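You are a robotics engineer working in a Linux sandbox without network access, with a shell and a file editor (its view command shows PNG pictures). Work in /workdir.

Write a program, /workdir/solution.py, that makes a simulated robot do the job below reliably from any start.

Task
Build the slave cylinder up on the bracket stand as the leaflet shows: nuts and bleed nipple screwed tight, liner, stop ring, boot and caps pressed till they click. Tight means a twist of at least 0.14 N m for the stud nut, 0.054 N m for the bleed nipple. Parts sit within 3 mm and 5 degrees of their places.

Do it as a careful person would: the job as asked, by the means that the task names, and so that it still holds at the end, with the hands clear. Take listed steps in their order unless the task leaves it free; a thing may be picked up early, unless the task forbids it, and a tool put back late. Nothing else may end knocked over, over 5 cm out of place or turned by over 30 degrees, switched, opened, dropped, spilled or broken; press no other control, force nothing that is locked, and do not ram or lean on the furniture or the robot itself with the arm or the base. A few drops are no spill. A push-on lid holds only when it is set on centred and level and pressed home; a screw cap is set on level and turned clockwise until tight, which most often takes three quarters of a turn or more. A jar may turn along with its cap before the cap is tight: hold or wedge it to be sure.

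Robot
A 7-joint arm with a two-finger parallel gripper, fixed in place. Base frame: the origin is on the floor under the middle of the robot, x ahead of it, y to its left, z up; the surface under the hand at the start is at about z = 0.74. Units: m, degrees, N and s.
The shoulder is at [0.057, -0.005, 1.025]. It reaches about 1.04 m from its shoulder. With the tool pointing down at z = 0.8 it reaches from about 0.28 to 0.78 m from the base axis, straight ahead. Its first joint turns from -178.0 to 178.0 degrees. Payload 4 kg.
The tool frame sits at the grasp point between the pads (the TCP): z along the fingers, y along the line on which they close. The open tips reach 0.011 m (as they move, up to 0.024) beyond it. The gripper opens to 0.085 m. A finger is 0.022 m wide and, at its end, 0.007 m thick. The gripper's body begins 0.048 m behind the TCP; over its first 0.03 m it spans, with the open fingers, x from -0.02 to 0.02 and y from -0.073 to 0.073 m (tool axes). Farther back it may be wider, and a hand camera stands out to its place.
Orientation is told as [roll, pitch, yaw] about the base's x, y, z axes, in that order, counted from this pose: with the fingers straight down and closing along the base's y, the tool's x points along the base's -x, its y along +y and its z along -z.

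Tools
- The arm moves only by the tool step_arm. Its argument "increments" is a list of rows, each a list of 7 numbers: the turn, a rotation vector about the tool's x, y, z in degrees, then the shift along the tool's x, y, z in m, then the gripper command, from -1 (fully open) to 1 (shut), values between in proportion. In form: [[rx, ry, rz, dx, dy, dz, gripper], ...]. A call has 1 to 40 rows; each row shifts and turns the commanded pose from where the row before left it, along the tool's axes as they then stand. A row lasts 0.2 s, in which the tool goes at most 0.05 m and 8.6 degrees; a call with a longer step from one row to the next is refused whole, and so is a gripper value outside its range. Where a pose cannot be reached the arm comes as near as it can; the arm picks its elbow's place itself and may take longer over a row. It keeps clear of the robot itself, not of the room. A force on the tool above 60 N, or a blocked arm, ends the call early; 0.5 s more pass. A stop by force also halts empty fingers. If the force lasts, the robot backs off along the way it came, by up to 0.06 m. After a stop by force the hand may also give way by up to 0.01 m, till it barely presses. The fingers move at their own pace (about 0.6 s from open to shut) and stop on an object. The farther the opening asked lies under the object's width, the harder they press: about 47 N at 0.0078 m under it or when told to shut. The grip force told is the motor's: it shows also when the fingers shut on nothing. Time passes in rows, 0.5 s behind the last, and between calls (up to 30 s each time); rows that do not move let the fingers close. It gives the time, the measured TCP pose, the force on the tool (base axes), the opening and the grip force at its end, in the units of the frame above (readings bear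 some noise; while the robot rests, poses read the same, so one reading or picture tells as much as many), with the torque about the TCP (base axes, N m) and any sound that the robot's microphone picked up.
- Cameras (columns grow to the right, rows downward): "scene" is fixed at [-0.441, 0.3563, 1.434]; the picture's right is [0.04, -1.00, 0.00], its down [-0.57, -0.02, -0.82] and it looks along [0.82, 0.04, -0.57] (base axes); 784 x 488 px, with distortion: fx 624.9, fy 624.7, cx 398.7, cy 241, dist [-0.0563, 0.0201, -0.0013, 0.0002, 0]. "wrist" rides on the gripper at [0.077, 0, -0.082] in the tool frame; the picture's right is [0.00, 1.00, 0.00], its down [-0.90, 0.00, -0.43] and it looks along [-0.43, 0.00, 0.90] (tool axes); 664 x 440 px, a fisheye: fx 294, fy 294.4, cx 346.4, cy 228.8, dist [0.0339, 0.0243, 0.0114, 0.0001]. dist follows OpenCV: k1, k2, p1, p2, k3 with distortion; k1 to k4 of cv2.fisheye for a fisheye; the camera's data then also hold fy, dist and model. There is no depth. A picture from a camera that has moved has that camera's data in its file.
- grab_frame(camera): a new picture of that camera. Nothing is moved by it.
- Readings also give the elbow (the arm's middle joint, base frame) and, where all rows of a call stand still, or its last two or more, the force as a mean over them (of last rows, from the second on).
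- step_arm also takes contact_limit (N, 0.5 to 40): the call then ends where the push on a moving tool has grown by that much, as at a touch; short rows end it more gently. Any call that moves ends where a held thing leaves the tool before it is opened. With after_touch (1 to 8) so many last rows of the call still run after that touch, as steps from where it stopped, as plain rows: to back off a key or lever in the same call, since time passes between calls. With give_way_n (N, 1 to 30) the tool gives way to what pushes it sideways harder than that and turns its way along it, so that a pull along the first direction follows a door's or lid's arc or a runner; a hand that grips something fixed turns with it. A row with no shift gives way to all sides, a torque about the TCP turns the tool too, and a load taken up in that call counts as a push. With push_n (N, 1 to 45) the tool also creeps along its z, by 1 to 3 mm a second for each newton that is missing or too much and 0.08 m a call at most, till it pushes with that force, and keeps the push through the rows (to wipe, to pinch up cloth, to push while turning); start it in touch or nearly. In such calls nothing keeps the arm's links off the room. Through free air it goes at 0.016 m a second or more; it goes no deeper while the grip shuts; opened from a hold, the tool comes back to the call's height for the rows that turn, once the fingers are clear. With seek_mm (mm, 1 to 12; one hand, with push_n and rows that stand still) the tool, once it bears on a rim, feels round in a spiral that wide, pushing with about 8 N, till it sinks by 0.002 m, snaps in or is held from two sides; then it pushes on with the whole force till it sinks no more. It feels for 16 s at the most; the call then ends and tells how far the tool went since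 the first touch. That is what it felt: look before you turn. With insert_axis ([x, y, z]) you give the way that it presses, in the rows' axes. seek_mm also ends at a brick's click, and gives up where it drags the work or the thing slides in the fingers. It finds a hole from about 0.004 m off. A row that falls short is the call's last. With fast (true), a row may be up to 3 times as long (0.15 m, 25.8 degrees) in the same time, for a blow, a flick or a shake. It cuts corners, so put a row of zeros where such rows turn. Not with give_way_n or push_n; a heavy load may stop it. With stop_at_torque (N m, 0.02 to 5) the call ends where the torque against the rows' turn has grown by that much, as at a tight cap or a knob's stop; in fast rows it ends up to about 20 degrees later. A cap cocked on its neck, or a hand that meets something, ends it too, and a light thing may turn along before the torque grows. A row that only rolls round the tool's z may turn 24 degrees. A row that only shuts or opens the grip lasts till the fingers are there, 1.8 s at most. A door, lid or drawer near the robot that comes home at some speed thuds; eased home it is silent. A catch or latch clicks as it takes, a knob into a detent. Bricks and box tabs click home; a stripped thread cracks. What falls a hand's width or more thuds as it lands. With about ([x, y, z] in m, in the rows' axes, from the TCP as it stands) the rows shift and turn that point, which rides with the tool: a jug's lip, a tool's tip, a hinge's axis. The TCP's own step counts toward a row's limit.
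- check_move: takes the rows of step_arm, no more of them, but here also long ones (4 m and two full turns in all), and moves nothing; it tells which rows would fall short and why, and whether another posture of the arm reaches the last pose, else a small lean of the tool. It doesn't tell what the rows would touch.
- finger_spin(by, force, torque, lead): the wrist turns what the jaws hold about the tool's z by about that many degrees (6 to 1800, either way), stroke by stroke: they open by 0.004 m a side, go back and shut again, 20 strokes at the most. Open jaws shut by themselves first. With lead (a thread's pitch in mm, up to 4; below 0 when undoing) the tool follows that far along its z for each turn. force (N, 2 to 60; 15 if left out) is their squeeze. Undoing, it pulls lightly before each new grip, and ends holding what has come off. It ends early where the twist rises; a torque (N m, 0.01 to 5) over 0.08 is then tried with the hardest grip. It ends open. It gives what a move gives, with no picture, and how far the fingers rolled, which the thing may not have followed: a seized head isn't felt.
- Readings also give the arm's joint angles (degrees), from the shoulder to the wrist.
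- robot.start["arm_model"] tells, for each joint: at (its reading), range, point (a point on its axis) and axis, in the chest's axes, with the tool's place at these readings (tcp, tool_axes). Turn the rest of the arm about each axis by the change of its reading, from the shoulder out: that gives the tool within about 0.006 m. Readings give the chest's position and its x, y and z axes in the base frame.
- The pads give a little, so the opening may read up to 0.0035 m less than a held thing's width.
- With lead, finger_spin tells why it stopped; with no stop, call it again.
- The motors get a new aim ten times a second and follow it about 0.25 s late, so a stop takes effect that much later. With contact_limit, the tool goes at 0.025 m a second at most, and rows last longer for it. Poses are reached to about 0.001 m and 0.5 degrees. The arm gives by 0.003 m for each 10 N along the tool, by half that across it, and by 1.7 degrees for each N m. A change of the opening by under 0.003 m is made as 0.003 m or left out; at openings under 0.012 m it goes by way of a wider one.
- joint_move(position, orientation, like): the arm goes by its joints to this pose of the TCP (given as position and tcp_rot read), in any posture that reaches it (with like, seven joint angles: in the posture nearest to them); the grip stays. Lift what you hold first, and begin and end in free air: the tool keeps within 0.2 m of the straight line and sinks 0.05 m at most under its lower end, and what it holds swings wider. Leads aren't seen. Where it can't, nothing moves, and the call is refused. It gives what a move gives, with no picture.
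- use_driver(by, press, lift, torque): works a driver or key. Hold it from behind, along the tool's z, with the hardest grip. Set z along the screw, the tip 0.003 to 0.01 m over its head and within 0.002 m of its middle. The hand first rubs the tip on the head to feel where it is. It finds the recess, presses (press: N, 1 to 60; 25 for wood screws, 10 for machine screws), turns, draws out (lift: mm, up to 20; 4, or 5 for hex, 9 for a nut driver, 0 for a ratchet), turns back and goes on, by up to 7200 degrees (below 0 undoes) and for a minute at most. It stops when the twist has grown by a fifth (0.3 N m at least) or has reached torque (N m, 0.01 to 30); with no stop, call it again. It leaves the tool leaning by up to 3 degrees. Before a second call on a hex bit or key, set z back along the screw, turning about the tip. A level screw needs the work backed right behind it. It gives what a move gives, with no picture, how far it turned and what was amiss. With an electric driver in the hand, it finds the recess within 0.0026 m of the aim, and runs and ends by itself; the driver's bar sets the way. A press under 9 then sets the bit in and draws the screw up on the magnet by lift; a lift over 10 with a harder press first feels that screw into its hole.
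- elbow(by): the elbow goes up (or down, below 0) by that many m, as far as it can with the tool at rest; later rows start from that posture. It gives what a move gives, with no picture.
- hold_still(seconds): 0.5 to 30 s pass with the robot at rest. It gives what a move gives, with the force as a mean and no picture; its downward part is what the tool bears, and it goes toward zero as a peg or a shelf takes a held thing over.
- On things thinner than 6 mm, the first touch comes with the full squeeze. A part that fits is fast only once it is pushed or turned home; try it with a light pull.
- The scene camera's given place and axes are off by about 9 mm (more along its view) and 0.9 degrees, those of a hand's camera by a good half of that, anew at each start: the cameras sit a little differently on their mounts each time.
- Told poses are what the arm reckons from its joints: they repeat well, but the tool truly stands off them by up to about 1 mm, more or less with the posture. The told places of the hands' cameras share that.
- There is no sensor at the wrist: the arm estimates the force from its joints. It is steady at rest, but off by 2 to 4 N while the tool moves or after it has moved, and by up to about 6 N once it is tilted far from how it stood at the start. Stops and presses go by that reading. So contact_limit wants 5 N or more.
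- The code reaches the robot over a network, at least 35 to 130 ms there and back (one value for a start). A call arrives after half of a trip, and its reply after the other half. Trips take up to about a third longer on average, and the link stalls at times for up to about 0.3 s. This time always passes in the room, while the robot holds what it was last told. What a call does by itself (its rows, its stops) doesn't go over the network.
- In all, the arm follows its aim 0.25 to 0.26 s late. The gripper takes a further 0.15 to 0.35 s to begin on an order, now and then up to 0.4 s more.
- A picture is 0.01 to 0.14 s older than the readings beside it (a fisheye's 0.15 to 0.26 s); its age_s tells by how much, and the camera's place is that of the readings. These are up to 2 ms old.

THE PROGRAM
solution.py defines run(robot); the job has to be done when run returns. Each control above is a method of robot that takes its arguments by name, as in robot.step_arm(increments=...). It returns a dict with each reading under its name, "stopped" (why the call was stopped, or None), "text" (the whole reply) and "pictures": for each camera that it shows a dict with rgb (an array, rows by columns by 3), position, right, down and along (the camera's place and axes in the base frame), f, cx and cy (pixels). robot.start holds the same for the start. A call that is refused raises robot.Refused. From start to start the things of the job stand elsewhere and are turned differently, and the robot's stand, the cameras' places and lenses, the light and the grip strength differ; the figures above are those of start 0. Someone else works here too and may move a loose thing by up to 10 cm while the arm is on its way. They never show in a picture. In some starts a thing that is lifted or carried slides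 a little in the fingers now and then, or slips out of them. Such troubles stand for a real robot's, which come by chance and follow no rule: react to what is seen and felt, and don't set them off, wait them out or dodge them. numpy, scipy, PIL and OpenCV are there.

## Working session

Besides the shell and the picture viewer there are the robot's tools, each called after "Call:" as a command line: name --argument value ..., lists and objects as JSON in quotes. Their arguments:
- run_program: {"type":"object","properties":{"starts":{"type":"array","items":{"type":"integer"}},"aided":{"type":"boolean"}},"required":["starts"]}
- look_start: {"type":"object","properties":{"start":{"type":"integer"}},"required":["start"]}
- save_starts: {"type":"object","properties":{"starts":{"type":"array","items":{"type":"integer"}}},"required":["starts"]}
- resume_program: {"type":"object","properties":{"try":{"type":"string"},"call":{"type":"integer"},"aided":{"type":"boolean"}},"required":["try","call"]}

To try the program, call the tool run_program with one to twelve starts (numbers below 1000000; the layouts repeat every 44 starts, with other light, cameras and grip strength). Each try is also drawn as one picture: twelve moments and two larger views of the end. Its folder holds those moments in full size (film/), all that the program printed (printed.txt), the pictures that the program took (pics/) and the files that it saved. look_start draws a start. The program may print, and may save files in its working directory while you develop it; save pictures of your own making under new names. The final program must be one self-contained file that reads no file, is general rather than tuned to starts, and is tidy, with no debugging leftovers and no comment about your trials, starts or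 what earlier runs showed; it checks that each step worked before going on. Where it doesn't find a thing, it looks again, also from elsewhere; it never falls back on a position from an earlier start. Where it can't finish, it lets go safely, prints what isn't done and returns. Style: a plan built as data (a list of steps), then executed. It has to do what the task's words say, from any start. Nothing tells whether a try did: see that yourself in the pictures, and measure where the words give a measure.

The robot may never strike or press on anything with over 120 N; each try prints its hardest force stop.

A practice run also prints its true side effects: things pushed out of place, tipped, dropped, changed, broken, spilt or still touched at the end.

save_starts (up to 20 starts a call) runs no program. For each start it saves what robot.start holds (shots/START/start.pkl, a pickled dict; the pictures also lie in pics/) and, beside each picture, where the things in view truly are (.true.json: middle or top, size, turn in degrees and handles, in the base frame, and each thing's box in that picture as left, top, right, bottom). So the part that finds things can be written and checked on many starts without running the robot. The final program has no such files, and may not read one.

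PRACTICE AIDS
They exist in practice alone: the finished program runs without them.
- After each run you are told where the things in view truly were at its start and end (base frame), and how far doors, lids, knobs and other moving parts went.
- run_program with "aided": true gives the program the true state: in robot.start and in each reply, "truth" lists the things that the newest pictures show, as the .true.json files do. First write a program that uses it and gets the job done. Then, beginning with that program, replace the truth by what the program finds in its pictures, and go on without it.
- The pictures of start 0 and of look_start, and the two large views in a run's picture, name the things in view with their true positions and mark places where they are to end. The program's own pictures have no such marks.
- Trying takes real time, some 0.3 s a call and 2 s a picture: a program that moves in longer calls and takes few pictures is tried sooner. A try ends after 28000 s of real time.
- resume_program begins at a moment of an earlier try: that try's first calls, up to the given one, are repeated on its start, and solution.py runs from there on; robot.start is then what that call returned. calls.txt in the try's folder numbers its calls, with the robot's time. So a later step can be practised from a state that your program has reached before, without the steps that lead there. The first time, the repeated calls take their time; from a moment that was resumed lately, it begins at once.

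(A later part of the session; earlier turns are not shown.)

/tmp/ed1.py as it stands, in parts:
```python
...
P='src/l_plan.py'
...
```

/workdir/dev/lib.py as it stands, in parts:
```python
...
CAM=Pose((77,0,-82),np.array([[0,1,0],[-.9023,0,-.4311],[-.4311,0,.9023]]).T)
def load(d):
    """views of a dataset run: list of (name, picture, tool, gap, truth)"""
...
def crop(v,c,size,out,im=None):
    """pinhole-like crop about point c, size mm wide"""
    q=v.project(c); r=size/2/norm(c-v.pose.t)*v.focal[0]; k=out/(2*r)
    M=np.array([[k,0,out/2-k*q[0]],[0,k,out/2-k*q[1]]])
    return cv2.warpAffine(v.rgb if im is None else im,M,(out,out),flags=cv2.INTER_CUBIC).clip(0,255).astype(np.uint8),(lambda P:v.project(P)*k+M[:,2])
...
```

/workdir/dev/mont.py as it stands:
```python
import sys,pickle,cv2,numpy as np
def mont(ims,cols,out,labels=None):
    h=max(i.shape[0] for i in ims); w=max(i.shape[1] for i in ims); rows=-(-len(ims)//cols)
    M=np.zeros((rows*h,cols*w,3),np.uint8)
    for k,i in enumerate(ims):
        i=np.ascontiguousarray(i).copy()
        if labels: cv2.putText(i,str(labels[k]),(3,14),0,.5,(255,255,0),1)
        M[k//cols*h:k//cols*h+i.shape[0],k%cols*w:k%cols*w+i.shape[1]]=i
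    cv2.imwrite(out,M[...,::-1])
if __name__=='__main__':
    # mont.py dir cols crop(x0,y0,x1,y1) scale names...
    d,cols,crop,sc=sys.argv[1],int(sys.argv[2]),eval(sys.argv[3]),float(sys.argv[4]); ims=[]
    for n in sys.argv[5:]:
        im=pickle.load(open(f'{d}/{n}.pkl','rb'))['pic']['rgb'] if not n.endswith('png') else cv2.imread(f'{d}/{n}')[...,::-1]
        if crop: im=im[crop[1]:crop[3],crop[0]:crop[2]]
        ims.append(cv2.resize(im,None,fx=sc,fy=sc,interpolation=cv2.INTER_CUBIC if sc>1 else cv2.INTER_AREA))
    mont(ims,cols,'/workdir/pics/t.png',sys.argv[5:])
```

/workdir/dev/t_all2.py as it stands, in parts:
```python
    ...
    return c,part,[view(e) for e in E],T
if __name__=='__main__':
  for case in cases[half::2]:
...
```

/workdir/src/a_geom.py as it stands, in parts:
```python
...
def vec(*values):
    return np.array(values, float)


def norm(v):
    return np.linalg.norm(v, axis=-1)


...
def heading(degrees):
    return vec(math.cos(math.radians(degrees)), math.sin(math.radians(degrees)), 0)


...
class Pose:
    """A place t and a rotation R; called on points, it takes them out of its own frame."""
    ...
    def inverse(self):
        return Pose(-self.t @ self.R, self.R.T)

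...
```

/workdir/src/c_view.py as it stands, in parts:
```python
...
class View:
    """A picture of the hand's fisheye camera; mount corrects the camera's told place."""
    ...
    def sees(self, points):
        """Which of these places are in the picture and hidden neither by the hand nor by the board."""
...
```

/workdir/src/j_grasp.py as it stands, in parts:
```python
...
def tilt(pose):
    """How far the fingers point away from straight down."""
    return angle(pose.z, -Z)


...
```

Call:
run_program --starts '[124,125,126,127,128,129,130,131,132,133,134,135]'

```text
start 124: the program ran to its end; ended at 1560 s after 601 calls; force stops 0; side effects: none; picture: runs/083_start124/film.png
truly, at the start (base frame, m): flange gasket middle [0.235, 0.734, 0.761], turned -45.0 degrees; cylinder barrel middle [0.241, 0.57, 0.793], turned -45.0 degrees; thick washer middle [0.156, 0.672, 0.761], turned -45.0 degrees; thick washer middle [0.191, 0.636, 0.761], turned -45.0 degrees; return spring middle [0.654, 0.306, 0.769], turned -59.0 degrees; cup seal middle [0.78, 0.291, 0.752], turned 135.0 degrees; cylinder piston middle [0.709, 0.39, 0.752], turned -44.0 degrees; clutch rod middle [0.707, 0.276, 0.789], turned -45.0 degrees; steel liner middle [0.349, 0.648, 0.76], turned -135.0 degrees; stud nut middle [0.117, 0.633, 0.763], turned -45.0 degrees; stud nut middle [0.152, 0.598, 0.763], turned -45.0 degrees; brass stop ring middle [0.682, 0.219, 0.756], turned 0.0 degrees; bleed nipple middle [0.723, 0.239, 0.758], turned -159.0 degrees; red dust cap middle [0.685, 0.102, 0.746], turned -143.0 degrees; rubber boot middle [0.608, 0.091, 0.77], turned 82.0 degrees; blue rod tip middle [0.56, 0.12, 0.76], turned 69.0 degrees
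truly, at the end (base frame, m): cylinder barrel middle [0.488, 0.434, 0.81], turned -45.0 degrees; thick washer middle [0.513, 0.403, 0.83], turned -111.0 degrees; thick washer middle [0.457, 0.46, 0.83], turned -109.0 degrees; clutch rod middle [0.484, 0.432, 0.868], turned 70.0 degrees; steel liner middle [0.405, 0.511, 0.812], turned 126.0 degrees; stud nut middle [0.513, 0.403, 0.834], turned -118.0 degrees; stud nut middle [0.456, 0.459, 0.834], turned 50.0 degrees; bleed nipple middle [0.461, 0.409, 0.845], turned 165.0 degrees; red dust cap middle [0.461, 0.409, 0.856], turned -92.0 degrees; rubber boot middle [0.484, 0.432, 0.862], turned 132.0 degrees; blue rod tip middle [0.484, 0.432, 0.903], turned 88.0 degrees; bracket stand middle [0.444, 0.472, 0.797], turned -45.0 degrees; slave cylinder job board middle [0.4, 0.428, 0.758], turned -45.0 degrees; slave cylinder leaflet middle [0.648, 0.623, 0.873], turned -42.0 degrees; box spanner middle [0.127, 0.538, 0.812], turned -45.0 degrees
The slave cylinder is built.

start 125: the program ran to its end; ended at 1244 s after 498 calls; force stops 0; side effects: none; picture: runs/083_start125/film.png
truly, at the start (base frame, m): flange gasket middle [0.164, 0.663, 0.761], turned -45.0 degrees; cylinder barrel middle [0.17, 0.5, 0.793], turned -45.0 degrees; thick washer middle [0.085, 0.601, 0.761], turned -45.0 degrees; thick washer middle [0.12, 0.566, 0.761], turned -45.0 degrees; return spring middle [0.632, 0.126, 0.769], turned -167.0 degrees; cup seal middle [0.572, 0.057, 0.757], turned -20.0 degrees; cylinder piston middle [0.525, 0.315, 0.765], turned 28.0 degrees; clutch rod middle [0.636, 0.205, 0.789], turned -45.0 degrees; steel liner middle [0.244, 0.576, 0.76], turned -45.0 degrees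; stud nut middle [0.046, 0.562, 0.763], turned -45.0 degrees; stud nut middle [0.081, 0.527, 0.763], turned -45.0 degrees; brass stop ring middle [0.669, 0.242, 0.756], turned -179.0 degrees; red dust cap middle [0.575, 0.128, 0.758], turned 74.0 degrees; rubber boot middle [0.542, 0.201, 0.77], turned -38.0 degrees; box spanner middle [0.057, 0.467, 0.812], turned -45.0 degrees
truly, at the end (base frame, m): flange gasket middle [0.414, 0.36, 0.821], turned -45.0 degrees; cylinder barrel middle [0.415, 0.363, 0.81], turned -45.0 degrees; thick washer middle [0.441, 0.331, 0.83], turned -91.0 degrees; thick washer middle [0.385, 0.389, 0.83], turned -111.0 degrees; clutch rod middle [0.412, 0.362, 0.868], turned -22.0 degrees; steel liner middle [0.334, 0.44, 0.812], turned -115.0 degrees; stud nut middle [0.442, 0.332, 0.834], turned -112.0 degrees; stud nut middle [0.385, 0.388, 0.834], turned 59.0 degrees; bleed nipple middle [0.388, 0.339, 0.845], turned 134.0 degrees; red dust cap middle [0.388, 0.339, 0.856], turned 92.0 degrees; rubber boot middle [0.412, 0.362, 0.862], turned 14.0 degrees; blue rod tip middle [0.412, 0.362, 0.903], turned 152.0 degrees; bracket stand middle [0.373, 0.401, 0.797], turned -45.0 degrees; slave cylinder job board middle [0.329, 0.357, 0.758], turned -45.0 degrees; slave cylinder leaflet middle [0.51, 0.621, 0.873], turned -57.0 degrees; box spanner middle [0.057, 0.467, 0.812], turned -45.0 degrees
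The slave cylinder is built.

start 126: the program ran to its end; ended at 1325 s after 513 calls; force stops 0; side effects: none; picture: runs/083_start126/film.png
truly, at the start (base frame, m): flange gasket middle [0.535, 0.253, 0.761], turned -90.0 degrees; cylinder barrel middle [0.423, 0.133, 0.793], turned -90.0 degrees; thick washer middle [0.435, 0.265, 0.761], turned -90.0 degrees; thick washer middle [0.435, 0.215, 0.761], turned -90.0 degrees; return spring middle [0.532, -0.296, 0.769], turned -2.0 degrees; cup seal middle [0.422, -0.404, 0.757], turned 111.0 degrees; cylinder piston middle [0.585, -0.432, 0.765], turned 80.0 degrees; clutch rod middle [0.545, -0.405, 0.789], turned -90.0 degrees; steel liner middle [0.53, 0.135, 0.76], turned -90.0 degrees; stud nut middle [0.38, 0.265, 0.763], turned -90.0 degrees; stud nut middle [0.38, 0.215, 0.763], turned -90.0 degrees; brass stop ring middle [0.525, -0.487, 0.752], turned 66.0 degrees; bleed nipple middle [0.47, -0.456, 0.758], turned -15.0 degrees; red dust cap middle [0.484, -0.507, 0.746], turned 111.0 degrees; rubber boot middle [0.387, -0.462, 0.77], turned 73.0 degrees; blue rod tip middle [0.314, -0.464, 0.76], turned 156.0 degrees
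truly, at the end (base frame, m): flange gasket middle [0.498, -0.139, 0.821], turned -90.0 degrees; cylinder barrel middle [0.501, -0.138, 0.81], turned -90.0 degrees; thick washer middle [0.498, -0.178, 0.83], turned -115.0 degrees; thick washer middle [0.497, -0.098, 0.83], turned -116.0 degrees; clutch rod middle [0.497, -0.135, 0.868], turned -107.0 degrees; steel liner middle [0.497, -0.025, 0.812], turned -114.0 degrees; stud nut middle [0.498, -0.178, 0.834], turned -160.0 degrees; stud nut middle [0.498, -0.098, 0.834], turned -161.0 degrees; bleed nipple middle [0.464, -0.136, 0.845], turned 162.0 degrees; red dust cap middle [0.464, -0.136, 0.856], turned -34.0 degrees; rubber boot middle [0.497, -0.136, 0.862], turned -11.0 degrees; blue rod tip middle [0.497, -0.136, 0.903], turned 131.0 degrees; bracket stand middle [0.497, -0.08, 0.797], turned -90.0 degrees; slave cylinder job board middle [0.435, -0.08, 0.758], turned -90.0 degrees; slave cylinder leaflet middle [0.735, -0.166, 0.873], turned -85.0 degrees; box spanner middle [0.32, 0.19, 0.812], turned -90.0 degrees
The slave cylinder is built.

start 127: the program ran to its end; ended at 1459 s after 549 calls; force stops 0; side effects: none; picture: runs/083_start127/film.png
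truly, at the start (base frame, m): flange gasket middle [0.306, 0.663, 0.761], turned -45.0 degrees; cylinder barrel middle [0.311, 0.5, 0.793], turned -45.0 degrees; thick washer middle [0.226, 0.601, 0.761], turned -45.0 degrees; thick washer middle [0.262, 0.566, 0.761], turned -45.0 degrees; return spring middle [0.651, 0.146, 0.769], turned 104.0 degrees; cup seal middle [0.771, 0.1, 0.757], turned 150.0 degrees; cylinder piston middle [0.675, 0.054, 0.765], turned 114.0 degrees; clutch rod middle [0.778, 0.205, 0.789], turned -45.0 degrees; steel liner middle [0.396, 0.591, 0.76], turned 128.0 degrees; stud nut middle [0.187, 0.562, 0.763], turned -45.0 degrees; stud nut middle [0.223, 0.527, 0.763], turned -45.0 degrees; brass stop ring middle [0.69, 0.276, 0.756], turned 177.0 degrees; bleed nipple middle [0.707, 0.018, 0.746], turned -40.0 degrees; red dust cap middle [0.815, 0.194, 0.758], turned -143.0 degrees; rubber boot middle [0.593, 0.029, 0.77], turned 105.0 degrees; blue rod tip middle [0.855, 0.108, 0.748], turned -145.0 degrees
truly, at the end (base frame, m): flange gasket middle [0.555, 0.359, 0.821], turned -45.0 degrees; cylinder barrel middle [0.558, 0.361, 0.81], turned -45.0 degrees; thick washer middle [0.526, 0.387, 0.83], turned -111.0 degrees; clutch rod middle [0.554, 0.36, 0.868], turned -110.0 degrees; steel liner middle [0.475, 0.439, 0.812], turned 59.0 degrees; stud nut middle [0.527, 0.388, 0.834], turned -117.0 degrees; bleed nipple middle [0.531, 0.337, 0.845], turned 118.0 degrees; red dust cap middle [0.531, 0.337, 0.856], turned 134.0 degrees; rubber boot middle [0.554, 0.36, 0.862], turned 155.0 degrees; blue rod tip middle [0.554, 0.361, 0.903], turned -24.0 degrees; bracket stand middle [0.514, 0.4, 0.797], turned -45.0 degrees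; slave cylinder job board middle [0.47, 0.357, 0.758], turned -45.0 degrees; slave cylinder leaflet middle [0.669, 0.588, 0.873], turned -47.0 degrees; box spanner middle [0.198, 0.466, 0.812], turned -45.0 degrees
Mishap: the stop ring is no longer where it was.
The slave cylinder is built.

start 128: the program ran to its end; ended at 1579 s after 627 calls; force stops 0; side effects: none; picture: runs/083_start128/film.png
truly, at the start (base frame, m): flange gasket middle [0.535, 0.253, 0.761], turned -90.0 degrees; cylinder barrel middle [0.423, 0.133, 0.793], turned -90.0 degrees; thick washer middle [0.435, 0.265, 0.761], turned -90.0 degrees; thick washer middle [0.435, 0.215, 0.761], turned -90.0 degrees; return spring middle [0.521, -0.444, 0.769], turned 117.0 degrees; cup seal middle [0.513, -0.263, 0.757], turned -111.0 degrees; cylinder piston middle [0.566, -0.27, 0.765], turned 69.0 degrees; clutch rod middle [0.545, -0.405, 0.789], turned -90.0 degrees; steel liner middle [0.548, 0.135, 0.76], turned 99.0 degrees; stud nut middle [0.38, 0.265, 0.763], turned -90.0 degrees; stud nut middle [0.38, 0.215, 0.763], turned -90.0 degrees; brass stop ring middle [0.367, -0.391, 0.756], turned 1.0 degrees; bleed nipple middle [0.475, -0.464, 0.758], turned -38.0 degrees; red dust cap middle [0.357, -0.474, 0.758], turned -97.0 degrees; rubber boot middle [0.424, -0.47, 0.77], turned -22.0 degrees; blue rod tip middle [0.584, -0.447, 0.76], turned -123.0 degrees
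truly, at the end (base frame, m): flange gasket middle [0.496, -0.139, 0.821], turned -90.0 degrees; cylinder barrel middle [0.499, -0.138, 0.81], turned -90.0 degrees; thick washer middle [0.496, -0.178, 0.83], turned -109.0 degrees; thick washer middle [0.496, -0.098, 0.83], turned -102.0 degrees; clutch rod middle [0.496, -0.136, 0.868], turned -111.0 degrees; steel liner middle [0.496, -0.025, 0.812], turned 74.0 degrees; stud nut middle [0.496, -0.178, 0.834], turned -162.0 degrees; stud nut middle [0.496, -0.098, 0.834], turned -162.0 degrees; bleed nipple middle [0.463, -0.136, 0.845], turned 129.0 degrees; red dust cap middle [0.463, -0.136, 0.856], turned -130.0 degrees; rubber boot middle [0.496, -0.136, 0.862], turned -107.0 degrees; blue rod tip middle [0.496, -0.136, 0.903], turned 122.0 degrees; bracket stand middle [0.496, -0.08, 0.797], turned -90.0 degrees; slave cylinder job board middle [0.435, -0.08, 0.758], turned -90.0 degrees; slave cylinder leaflet middle [0.727, -0.165, 0.873], turned -94.0 degrees; box spanner middle [0.32, 0.19, 0.812], turned -88.0 degrees
Mishap: a move was stopped: stopped in row 3: the held thing left the tool; the commanded pose is now the measured one.
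Mishap: a move was stopped: stopped in row 3: the held thing left the tool; the commanded pose is now the measured one.
Mishap: the bleed nipple is not gripped.
Mishap: the bleed nipple is not gripped.
Mishap: the bleed nipple is not gripped.
Mishap: the bleed nipple is not gripped.
Mishap: the bleed nipple is not gripped.
Mishap: the bleed nipple is not gripped.
The slave cylinder is built.

start 129: the program ran to its end; ended at 1603 s after 610 calls; force stops 0; side effects: none; picture: runs/083_start129/film.png
truly, at the start (base frame, m): flange gasket middle [0.164, 0.663, 0.761], turned -45.0 degrees; cylinder barrel middle [0.17, 0.5, 0.793], turned -45.0 degrees; thick washer middle [0.085, 0.601, 0.761], turned -45.0 degrees; thick washer middle [0.12, 0.566, 0.761], turned -45.0 degrees; return spring middle [0.641, 0.255, 0.769], turned -124.0 degrees; cup seal middle [0.596, 0.088, 0.757], turned -172.0 degrees; cylinder piston middle [0.59, 0.009, 0.752], turned -136.0 degrees; clutch rod middle [0.636, 0.205, 0.789], turned -45.0 degrees; steel liner middle [0.244, 0.576, 0.76], turned -45.0 degrees; stud nut middle [0.046, 0.562, 0.763], turned -45.0 degrees; stud nut middle [0.081, 0.527, 0.763], turned -45.0 degrees; brass stop ring middle [0.556, 0.276, 0.756], turned 144.0 degrees; bleed nipple middle [0.649, 0.082, 0.746], turned -62.0 degrees; red dust cap middle [0.385, 0.248, 0.758], turned -40.0 degrees; rubber boot middle [0.5, 0.078, 0.77], turned 91.0 degrees; blue rod tip middle [0.498, 0.198, 0.76], turned 80.0 degrees
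truly, at the end (base frame, m): flange gasket middle [0.413, 0.359, 0.821], turned -45.0 degrees; cylinder barrel middle [0.416, 0.362, 0.81], turned -45.0 degrees; thick washer middle [0.441, 0.331, 0.83], turned -38.0 degrees; thick washer middle [0.385, 0.387, 0.83], turned -98.0 degrees; clutch rod middle [0.412, 0.361, 0.868], turned -23.0 degrees; steel liner middle [0.334, 0.439, 0.812], turned -114.0 degrees; stud nut middle [0.442, 0.331, 0.834], turned -115.0 degrees; stud nut middle [0.385, 0.388, 0.834], turned 61.0 degrees; bleed nipple middle [0.389, 0.338, 0.845], turned -175.0 degrees; red dust cap middle [0.389, 0.338, 0.856], turned -18.0 degrees; rubber boot middle [0.412, 0.361, 0.862], turned 142.0 degrees; blue rod tip middle [0.412, 0.361, 0.903], turned 99.0 degrees; bracket stand middle [0.372, 0.4, 0.797], turned -45.0 degrees; slave cylinder job board middle [0.329, 0.357, 0.758], turned -45.0 degrees; slave cylinder leaflet middle [0.498, 0.608, 0.873], turned -43.0 degrees; box spanner middle [0.056, 0.467, 0.812], turned -45.0 degrees
Mishap: something is in the way of the bleed nipple.
Mishap: something is in the way of the bleed nipple.
Mishap: something is in the way of the bleed nipple.
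Mishap: something is in the way of the bleed nipple.
Mishap: a move was stopped: the held thing left the tool; the commanded pose is now the measured one.
The slave cylinder is built.

start 130: the program ran to its end; ended at 1388 s after 543 calls; force stops 0; side effects: none; picture: runs/083_start130/film.png
truly, at the start (base frame, m): flange gasket middle [0.306, 0.663, 0.761], turned -45.0 degrees; cylinder barrel middle [0.311, 0.5, 0.793], turned -45.0 degrees; thick washer middle [0.226, 0.601, 0.761], turned -45.0 degrees; thick washer middle [0.262, 0.566, 0.761], turned -45.0 degrees; return spring middle [0.677, 0.23, 0.769], turned -9.0 degrees; cup seal middle [0.785, 0.277, 0.752], turned -153.0 degrees; cylinder piston middle [0.725, 0.187, 0.765], turned -10.0 degrees; clutch rod middle [0.778, 0.205, 0.789], turned -45.0 degrees; steel liner middle [0.394, 0.583, 0.76], turned -112.0 degrees; stud nut middle [0.187, 0.562, 0.763], turned -45.0 degrees; stud nut middle [0.223, 0.527, 0.763], turned -45.0 degrees; brass stop ring middle [0.682, 0.143, 0.756], turned -33.0 degrees; bleed nipple middle [0.571, 0.124, 0.758], turned -157.0 degrees; red dust cap middle [0.607, 0.248, 0.758], turned -16.0 degrees; rubber boot middle [0.619, 0.066, 0.77], turned 150.0 degrees; blue rod tip middle [0.7, 0.048, 0.76], turned 30.0 degrees
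truly, at the end (base frame, m): cylinder barrel middle [0.557, 0.363, 0.81], turned -45.0 degrees; thick washer middle [0.583, 0.331, 0.83], turned -109.0 degrees; clutch rod middle [0.554, 0.362, 0.868], turned -36.0 degrees; steel liner middle [0.475, 0.44, 0.812], turned 178.0 degrees; stud nut middle [0.583, 0.332, 0.834], turned -114.0 degrees; stud nut middle [0.527, 0.388, 0.834], turned 71.0 degrees; bleed nipple middle [0.53, 0.338, 0.845], turned 137.0 degrees; red dust cap middle [0.53, 0.338, 0.856], turned 0.0 degrees; rubber boot middle [0.553, 0.362, 0.862], turned -160.0 degrees; blue rod tip middle [0.554, 0.362, 0.903], turned 47.0 degrees; bracket stand middle [0.514, 0.401, 0.797], turned -45.0 degrees; slave cylinder job board middle [0.47, 0.357, 0.758], turned -45.0 degrees; slave cylinder leaflet middle [0.679, 0.603, 0.873], turned -36.0 degrees; box spanner middle [0.198, 0.467, 0.812], turned -45.0 degrees
Mishap: a move was stopped: the held thing left the tool; the commanded pose is now the measured one.
The slave cylinder is built.

start 131: the program ran to its end; ended at 1284 s after 510 calls; force stops 0; side effects: none; picture: runs/083_start131/film.png
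truly, at the start (base frame, m): flange gasket middle [0.306, 0.663, 0.761], turned -45.0 degrees; cylinder barrel middle [0.311, 0.5, 0.793], turned -45.0 degrees; thick washer middle [0.226, 0.601, 0.761], turned -45.0 degrees; thick washer middle [0.262, 0.566, 0.761], turned -45.0 degrees; return spring middle [0.629, 0.062, 0.769], turned -58.0 degrees; cup seal middle [0.711, 0.035, 0.757], turned -117.0 degrees; cylinder piston middle [0.658, 0.192, 0.765], turned 173.0 degrees; clutch rod middle [0.778, 0.205, 0.789], turned -45.0 degrees; steel liner middle [0.385, 0.576, 0.76], turned -45.0 degrees; stud nut middle [0.187, 0.562, 0.763], turned -45.0 degrees; stud nut middle [0.223, 0.527, 0.763], turned -45.0 degrees; brass stop ring middle [0.795, 0.129, 0.756], turned 159.0 degrees; bleed nipple middle [0.836, 0.171, 0.758], turned 50.0 degrees; red dust cap middle [0.474, 0.189, 0.758], turned -125.0 degrees; rubber boot middle [0.639, 0.259, 0.77], turned 59.0 degrees; blue rod tip middle [0.731, 0.112, 0.76], turned 5.0 degrees
truly, at the end (base frame, m): flange gasket middle [0.555, 0.36, 0.821], turned -45.0 degrees; cylinder barrel middle [0.557, 0.363, 0.81], turned -44.0 degrees; thick washer middle [0.584, 0.331, 0.83], turned -110.0 degrees; thick washer middle [0.526, 0.388, 0.83], turned -103.0 degrees; clutch rod middle [0.553, 0.362, 0.868], turned -111.0 degrees; steel liner middle [0.475, 0.44, 0.812], turned -120.0 degrees; stud nut middle [0.584, 0.332, 0.834], turned -117.0 degrees; stud nut middle [0.527, 0.388, 0.834], turned -117.0 degrees; bleed nipple middle [0.531, 0.338, 0.845], turned 3.0 degrees; red dust cap middle [0.531, 0.338, 0.856], turned -101.0 degrees; rubber boot middle [0.554, 0.362, 0.862], turned 109.0 degrees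; blue rod tip middle [0.553, 0.362, 0.903], turned 24.0 degrees; bracket stand middle [0.514, 0.401, 0.797], turned -45.0 degrees; slave cylinder job board middle [0.47, 0.357, 0.758], turned -45.0 degrees; slave cylinder leaflet middle [0.633, 0.608, 0.873], turned -42.0 degrees; box spanner middle [0.198, 0.467, 0.812], turned -45.0 degrees
The slave cylinder is built.

start 132: the program ran to its end; ended at 1420 s after 564 calls; force stops 0; side effects: none; picture: runs/083_start132/film.png
truly, at the start (base frame, m): flange gasket middle [0.235, 0.663, 0.761], turned -45.0 degrees; cylinder barrel middle [0.241, 0.5, 0.793], turned -45.0 degrees; thick washer middle [0.156, 0.601, 0.761], turned -45.0 degrees; thick washer middle [0.191, 0.566, 0.761], turned -45.0 degrees; return spring middle [0.822, 0.2, 0.751], turned 111.0 degrees; cup seal middle [0.689, 0.304, 0.752], turned 180.0 degrees; cylinder piston middle [0.573, 0.179, 0.765], turned 171.0 degrees; clutch rod middle [0.707, 0.205, 0.789], turned -45.0 degrees; steel liner middle [0.315, 0.576, 0.76], turned -45.0 degrees; stud nut middle [0.117, 0.562, 0.763], turned -45.0 degrees; stud nut middle [0.152, 0.527, 0.763], turned -45.0 degrees; brass stop ring middle [0.761, 0.161, 0.756], turned -23.0 degrees; bleed nipple middle [0.496, 0.148, 0.758], turned 66.0 degrees; rubber boot middle [0.54, 0.059, 0.77], turned 70.0 degrees; blue rod tip middle [0.717, 0.253, 0.76], turned -113.0 degrees; box spanner middle [0.127, 0.467, 0.812], turned -45.0 degrees
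truly, at the end (base frame, m): flange gasket middle [0.484, 0.359, 0.821], turned -45.0 degrees; cylinder barrel middle [0.487, 0.362, 0.81], turned -45.0 degrees; thick washer middle [0.456, 0.387, 0.83], turned -58.0 degrees; clutch rod middle [0.483, 0.361, 0.868], turned -22.0 degrees; steel liner middle [0.404, 0.439, 0.812], turned -114.0 degrees; stud nut middle [0.456, 0.388, 0.834], turned -117.0 degrees; bleed nipple middle [0.46, 0.337, 0.845], turned 112.0 degrees; red dust cap middle [0.46, 0.337, 0.856], turned -32.0 degrees; rubber boot middle [0.483, 0.361, 0.862], turned 123.0 degrees; blue rod tip middle [0.483, 0.361, 0.903], turned 53.0 degrees; bracket stand middle [0.443, 0.4, 0.797], turned -45.0 degrees; slave cylinder job board middle [0.4, 0.357, 0.758], turned -45.0 degrees; slave cylinder leaflet middle [0.574, 0.606, 0.873], turned -49.0 degrees; box spanner middle [0.127, 0.467, 0.812], turned -44.0 degrees
Mishap: the rod has slid in the fingers.
The slave cylinder is built.

start 133: the program ran to its end; ended at 1467 s after 559 calls; force stops 0; side effects: none; picture: runs/083_start133/film.png
truly, at the start (base frame, m): flange gasket middle [0.199, 0.628, 0.761], turned -45.0 degrees; cylinder barrel middle [0.205, 0.464, 0.793], turned -45.0 degrees; thick washer middle [0.12, 0.566, 0.761], turned -45.0 degrees; thick washer middle [0.156, 0.53, 0.761], turned -45.0 degrees; return spring middle [0.569, 0.007, 0.769], turned 144.0 degrees; cup seal middle [0.644, 0.233, 0.757], turned -154.0 degrees; cylinder piston middle [0.636, 0.151, 0.765], turned -144.0 degrees; clutch rod middle [0.672, 0.17, 0.789], turned -45.0 degrees; steel liner middle [0.279, 0.541, 0.76], turned -45.0 degrees; stud nut middle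 [0.081, 0.527, 0.763], turned -45.0 degrees; stud nut middle [0.117, 0.491, 0.763], turned -45.0 degrees; brass stop ring middle [0.553, 0.253, 0.756], turned -135.0 degrees; bleed nipple middle [0.614, 0.194, 0.758], turned -58.0 degrees; rubber boot middle [0.627, 0.03, 0.77], turned 91.0 degrees; blue rod tip middle [0.682, 0.125, 0.76], turned -67.0 degrees; box spanner middle [0.092, 0.431, 0.812], turned -45.0 degrees
truly, at the end (base frame, m): flange gasket middle [0.45, 0.325, 0.821], turned -45.0 degrees; cylinder barrel middle [0.451, 0.328, 0.81], turned -45.0 degrees; thick washer middle [0.477, 0.296, 0.83], turned -111.0 degrees; thick washer middle [0.42, 0.353, 0.83], turned -113.0 degrees; clutch rod middle [0.447, 0.327, 0.868], turned -19.0 degrees; steel liner middle [0.369, 0.405, 0.812], turned -114.0 degrees; stud nut middle [0.477, 0.297, 0.834], turned -114.0 degrees; stud nut middle [0.421, 0.353, 0.834], turned 67.0 degrees; bleed nipple middle [0.424, 0.303, 0.845], turned -156.0 degrees; red dust cap middle [0.424, 0.303, 0.856], turned -121.0 degrees; rubber boot middle [0.447, 0.327, 0.862], turned 144.0 degrees; blue rod tip middle [0.447, 0.327, 0.903], turned -46.0 degrees; bracket stand middle [0.408, 0.366, 0.797], turned -45.0 degrees; slave cylinder job board middle [0.364, 0.322, 0.758], turned -45.0 degrees; slave cylinder leaflet middle [0.557, 0.55, 0.873], turned -50.0 degrees; box spanner middle [0.092, 0.432, 0.812], turned -45.0 degrees
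Mishap: the bleed nipple is not gripped.
Mishap: the bleed nipple is not gripped.
Mishap: a move was stopped: stopped in row 3: the held thing left the tool; the commanded pose is now the measured one.
The slave cylinder is built.

start 134: the program ran to its end; ended at 1327 s after 517 calls; force stops 0; side effects: none; picture: runs/083_start134/film.png
truly, at the start (base frame, m): flange gasket middle [0.199, 0.769, 0.761], turned -45.0 degrees; cylinder barrel middle [0.205, 0.606, 0.793], turned -45.0 degrees; thick washer middle [0.12, 0.707, 0.761], turned -45.0 degrees; thick washer middle [0.156, 0.672, 0.761], turned -45.0 degrees; return spring middle [0.53, 0.389, 0.769], turned 60.0 degrees; cup seal middle [0.588, 0.333, 0.757], turned -65.0 degrees; cylinder piston middle [0.634, 0.181, 0.765], turned 103.0 degrees; clutch rod middle [0.672, 0.311, 0.789], turned -45.0 degrees; steel liner middle [0.279, 0.682, 0.76], turned -45.0 degrees; stud nut middle [0.081, 0.668, 0.763], turned -45.0 degrees; stud nut middle [0.117, 0.633, 0.763], turned -45.0 degrees; brass stop ring middle [0.704, 0.287, 0.756], turned -14.0 degrees; bleed nipple middle [0.525, 0.293, 0.758], turned -156.0 degrees; red dust cap middle [0.515, 0.165, 0.758], turned -25.0 degrees; rubber boot middle [0.657, 0.363, 0.77], turned 149.0 degrees; blue rod tip middle [0.727, 0.223, 0.748], turned 46.0 degrees
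truly, at the end (base frame, m): flange gasket middle [0.449, 0.466, 0.821], turned -45.0 degrees; cylinder barrel middle [0.452, 0.469, 0.81], turned -45.0 degrees; thick washer middle [0.421, 0.494, 0.83], turned -113.0 degrees; clutch rod middle [0.448, 0.467, 0.868], turned 100.0 degrees; steel liner middle [0.369, 0.546, 0.812], turned 54.0 degrees; stud nut middle [0.421, 0.495, 0.834], turned 67.0 degrees; bleed nipple middle [0.425, 0.444, 0.845], turned 53.0 degrees; red dust cap middle [0.425, 0.444, 0.856], turned -5.0 degrees; rubber boot middle [0.448, 0.468, 0.862], turned 179.0 degrees; blue rod tip middle [0.448, 0.467, 0.903], turned -179.0 degrees; bracket stand middle [0.408, 0.507, 0.797], turned -45.0 degrees; slave cylinder job board middle [0.364, 0.463, 0.758], turned -45.0 degrees; slave cylinder leaflet middle [0.536, 0.727, 0.873], turned -45.0 degrees; box spanner middle [0.092, 0.573, 0.812], turned -45.0 degrees
The slave cylinder is built.

start 135: the program ran to its end; ended at 1241 s after 502 calls; force stops 0; side effects: none; picture: runs/083_start135/film.png
truly, at the start (base frame, m): flange gasket middle [0.199, 0.628, 0.761], turned -45.0 degrees; cylinder barrel middle [0.205, 0.464, 0.793], turned -45.0 degrees; thick washer middle [0.12, 0.566, 0.761], turned -45.0 degrees; thick washer middle [0.156, 0.53, 0.761], turned -45.0 degrees; return spring middle [0.709, 0.184, 0.769], turned 13.0 degrees; cup seal middle [0.517, 0.025, 0.757], turned -139.0 degrees; cylinder piston middle [0.522, 0.189, 0.765], turned -55.0 degrees; clutch rod middle [0.672, 0.17, 0.789], turned -45.0 degrees; steel liner middle [0.279, 0.541, 0.76], turned -45.0 degrees; stud nut middle [0.081, 0.527, 0.763], turned -45.0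 degrees; stud nut middle [0.117, 0.491, 0.763], turned -45.0 degrees; brass stop ring middle [0.556, 0.282, 0.756], turned 135.0 degrees; bleed nipple middle [0.601, 0.265, 0.758], turned -110.0 degrees; red dust cap middle [0.546, -0.073, 0.746], turned -91.0 degrees; rubber boot middle [0.668, 0.072, 0.77], turned -166.0 degrees; blue rod tip middle [0.636, 0.154, 0.76], turned -76.0 degrees
truly, at the end (base frame, m): flange gasket middle [0.45, 0.324, 0.821], turned -45.0 degrees; cylinder barrel middle [0.452, 0.328, 0.81], turned -45.0 degrees; thick washer middle [0.477, 0.296, 0.83], turned -55.0 degrees; thick washer middle [0.42, 0.353, 0.83], turned -74.0 degrees; clutch rod middle [0.448, 0.327, 0.868], turned -16.0 degrees; steel liner middle [0.369, 0.405, 0.812], turned -113.0 degrees; stud nut middle [0.477, 0.296, 0.834], turned -119.0 degrees; stud nut middle [0.421, 0.353, 0.834], turned -114.0 degrees; bleed nipple middle [0.425, 0.303, 0.845], turned 138.0 degrees; red dust cap middle [0.425, 0.303, 0.856], turned -65.0 degrees; rubber boot middle [0.448, 0.326, 0.862], turned -117.0 degrees; blue rod tip middle [0.448, 0.327, 0.903], turned -56.0 degrees; bracket stand middle [0.408, 0.366, 0.797], turned -45.0 degrees; slave cylinder job board middle [0.364, 0.322, 0.758], turned -45.0 degrees; slave cylinder leaflet middle [0.6, 0.528, 0.873], turned -53.0 degrees; box spanner middle [0.092, 0.431, 0.812], turned -44.0 degrees
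The slave cylinder is built.
```

```bash
cd /workdir/dev; cat ends.py; python3 ends.py 083 124 125 126 127 128 129 130 131 132 133 134 135; ls ../runs/083_start127/film ../runs/083_start127/pics | head -30; cmp ../solution.py solution_083.py && echo same
```

```text
# ends.py run starts... : the last wrist picture that each try took
import sys,glob,cv2,numpy as np
ims=[]
for s in sys.argv[2:]:
    f=sorted(glob.glob(f'/workdir/runs/{sys.argv[1]}_start{s}/pics/*_wrist.png'))[-1]
    im=cv2.imread(f)[20:400,130:560].copy(); im=(255*(im/255)**.8).astype(np.uint8); cv2.putText(im,s,(5,20),0,.7,(0,255,255),2); ims.append(im)
ims+=[ims[0]*0]*(-len(ims)%4); cv2.imwrite('/workdir/pics/t.png',np.vstack([np.hstack(ims[i:i+4]) for i in range(0,len(ims),4)]))
../runs/083_start127/film:
00_0s.png
01_52s.png
02_99s.png
03_143s.png
04_206s.png
05_291s.png
06_481s.png
07_693s.png
08_911s.png
09_1096s.png
10_1292s.png
11_1459s.png

../runs/083_start127/pics:
000_scene.json
000_scene.png
000_wrist.json
000_wrist.png
004_wrist.json
004_wrist.png
007_wrist.json
007_wrist.png
011_wrist.json
011_wrist.png
014_wrist.json
014_wrist.png
018_wrist.json
018_wrist.png
022_wrist.json
same
```

View /workdir/pics/t.png

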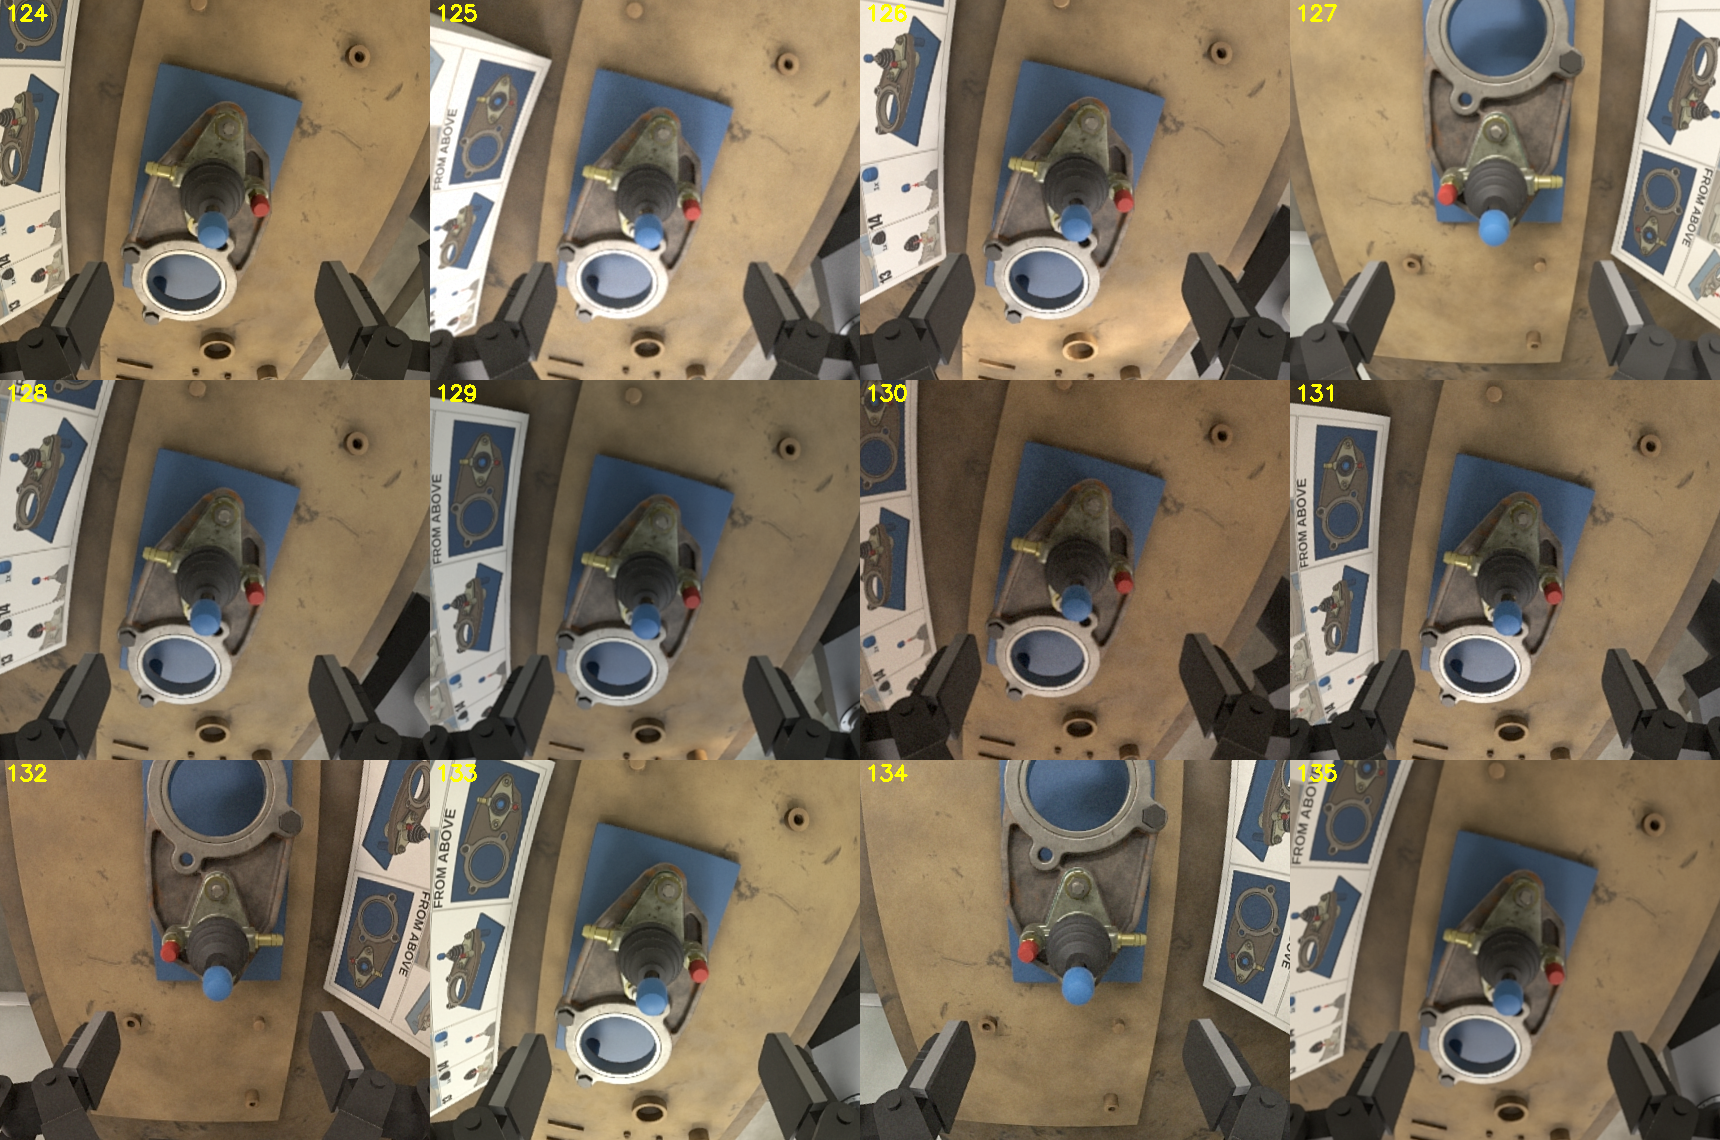

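```bash
cd /workdir/dev; cat > t_x15.py <<'E'
from lib import *
def pics(s):
    out=[]
    for f in sorted(glob.glob(f'/workdir/runs/083_start{s}/pics/*_wrist.json')):
        j=json.load(open(f)); j['rgb']=cv2.imread(f[:-4]+'png')[...,::-1]; v=View(j,Pose(),85,Pose()); out.append((f[-14:-11],v,v.told*CAM.inverse()))
    return out
def sheet(ims,cols):
    ims=ims+[ims[0]*0]*(-len(ims)%cols); cv2.imwrite('/workdir/pics/t.png',np.vstack([np.hstack(ims[i:i+cols]) for i in range(0,len(ims),cols)])[...,::-1])
if __name__=='__main__':
    ims=[]
    for s,c in ((127,(555,359,830)),(132,(484,359,830)),(134,(449,466,830))):
        c=vec(*c)+heading(-45)*40; P=pics(s)
        near=[p for p in P[len(P)*6//10:] if norm(p[1].pose.t-c)<230 and p[1].sees(c) and (p[1].pose.t-c)@heading(-45)>-10]
        for n,v,t in near[-2:]:
            im=crop(v,c,90,260)[0].copy(); cv2.putText(im,f'{s} {n}',(5,18),0,.6,(255,255,0),2); ims.append(im)
    sheet(ims,6)
    for s in (128,129,133):
        print(s,' '.join('%s:(%d,%d,%d|%d)'%(n,*t.t,tilt(t)) for n,v,t in pics(s)[44:-14]))
E
python3 t_x15.py
```

```text
128 308:(519,-442,816|0) 312:(519,-441,827|0) 321:(494,-135,909|0) 333:(510,-261,802|0) 337:(510,-261,803|0) 345:(494,-135,902|0) 357:(563,-269,810|0) 360:(564,-268,819|0) 368:(494,-135,912|0) 378:(493,-136,890|0) 381:(365,-390,802|0) 384:(365,-388,801|0) 392:(493,-135,899|0) 413:(493,-135,900|0) 416:(473,-472,801|11) 420:(473,-453,802|11) 425:(471,-465,806|0) 434:(473,-472,802|11) 438:(475,-454,802|11) 442:(472,-466,806|0) 453:(475,-472,802|12) 457:(482,-457,802|11) 461:(473,-467,806|0) 471:(475,-474,802|11) 475:(482,-458,802|12) 479:(473,-467,806|0) 489:(475,-474,802|11) 494:(483,-460,802|12) 498:(476,-470,806|3) 507:(477,-476,802|11) 511:(484,-460,802|12) 516:(475,-469,806|0) 525:(477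,-476,802|12) 529:(485,-461,803|11) 533:(475,-470,806|0) 544:(440,-140,879|89) 566:(355,-473,803|0) 570:(355,-473,805|0)
129 326:(412,360,901|0) 337:(595,2,796|12) 341:(581,15,796|11) 346:(600,-2,805|10) 356:(424,347,904|80) 368:(411,360,889|0) 371:(555,275,800|0) 374:(556,275,800|0) 382:(411,359,898|0) 400:(410,360,899|0) 403:(639,81,790|11) 407:(655,88,789|12) 409:(651,82,794|0) 416:(657,81,790|11) 421:(638,81,790|11) 424:(652,82,793|0) 431:(657,81,789|11) 434:(641,73,790|11) 439:(648,82,795|20) 448:(657,88,789|11) 452:(641,74,789|12) 457:(645,80,796|20) 466:(655,88,789|11) 469:(641,73,789|11) 474:(652,83,796|19) 485:(178,373,902|0) 488:(177,374,901|0) 491:(178,373,901|0) 494:(183,385,802|11) 499:(169,371,801|11) 503:(177,382,806|3) 515:(369,331,878|90) 546:(385,247,802|0) 551:(384,246,804|0)
133 343:(553,254,801|0) 347:(552,254,801|0) 356:(447,327,899|0) 375:(446,327,899|0) 378:(607,189,802|11) 383:(614,194,803|0) 385:(607,191,808|9) 397:(606,188,802|11) 401:(616,205,802|11) 404:(609,193,808|9) 414:(607,196,802|11) 418:(628,212,799|24) 423:(613,193,808|9) 431:(423,284,883|80) 464:(585,-49,791|11) 468:(569,-42,790|11) 473:(583,-46,794|10) 483:(433,286,893|80) 501:(423,304,906|0) 504:(672,170,855|0) 508:(671,171,866|0) 516:(447,327,952|0)
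```

View /workdir/pics/t.png

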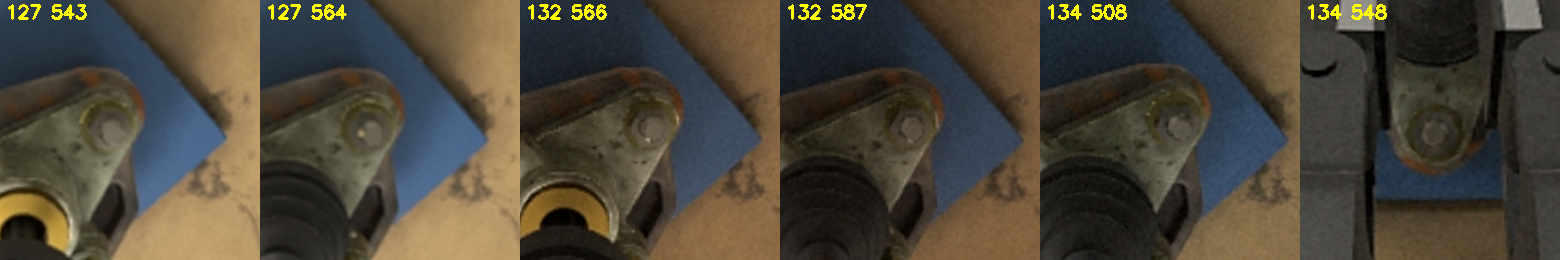

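```bash
cd /workdir/dev; cat > t_x16.py <<'E'
from t_x15 import *
ims=[]
for s,ks,c in ((128,'425 442 461 479 533 544',(475,-466,758)),(129,'409 424 439 474 503 515',(649,82,746)),(133,'385 397 404 414 423 431',(614,194,758))):
    for n,v,t in pics(s):
        if n in ks.split():
            cc=vec(*c) if norm(t.t[:2]-c[:2])<60 else t((0,0,22+ (25 if tilt(t)<45 else 0)))
            im=crop(v,cc,90,300)[0].copy(); cv2.putText(im,f'{s} {n}',(5,18),0,.6,(255,255,0),2); ims.append(im)
sheet(ims,6)
E
python3 t_x16.py; sed -n 395,420p ../runs/083_start128/calls.txt | tr '\n' ';'; echo; cat ../runs/083_start128/pics/425_wrist.json | tr -d '\n ' | cut -c1-500
```

```text
395 1001.7 s step_arm;396 1002.7 s step_arm;397 1003.9 s step_arm;398 1004.9 s step_arm;399 1005.9 s step_arm;400 1007.8 s joint_move;401 1010.2 s step_arm;402 1010.3 s grab_frame;403 1011.4 s step_arm;404 1021.0 s joint_move;405 1022.4 s step_arm;406 1022.5 s grab_frame;407 1031.9 s step_arm;408 1040.8 s joint_move;409 1043.2 s step_arm;410 1043.2 s grab_frame;411 1044.1 s step_arm;412 1047.5 s step_arm;413 1049.6 s step_arm;414 1051.3 s step_arm;415 1052.3 s step_arm;416 1053.3 s step_arm;417 1055.2 s joint_move;418 1057.8 s step_arm;419 1057.8 s grab_frame;420 1058.9 s step_arm;
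{"position":[0.423,-0.5252,0.8888],"right":[-0.79,0.6129,-0.017],"down":[0.5471,0.7172,0.4316],"along":[0.2767,0.3316,-0.9019],"f":294.0,"cx":346.4,"cy":228.8,"fy":294.4,"dist":[0.0339,0.0243,0.0114,0.0001],"model":"fisheye","age_s":0.216}
```

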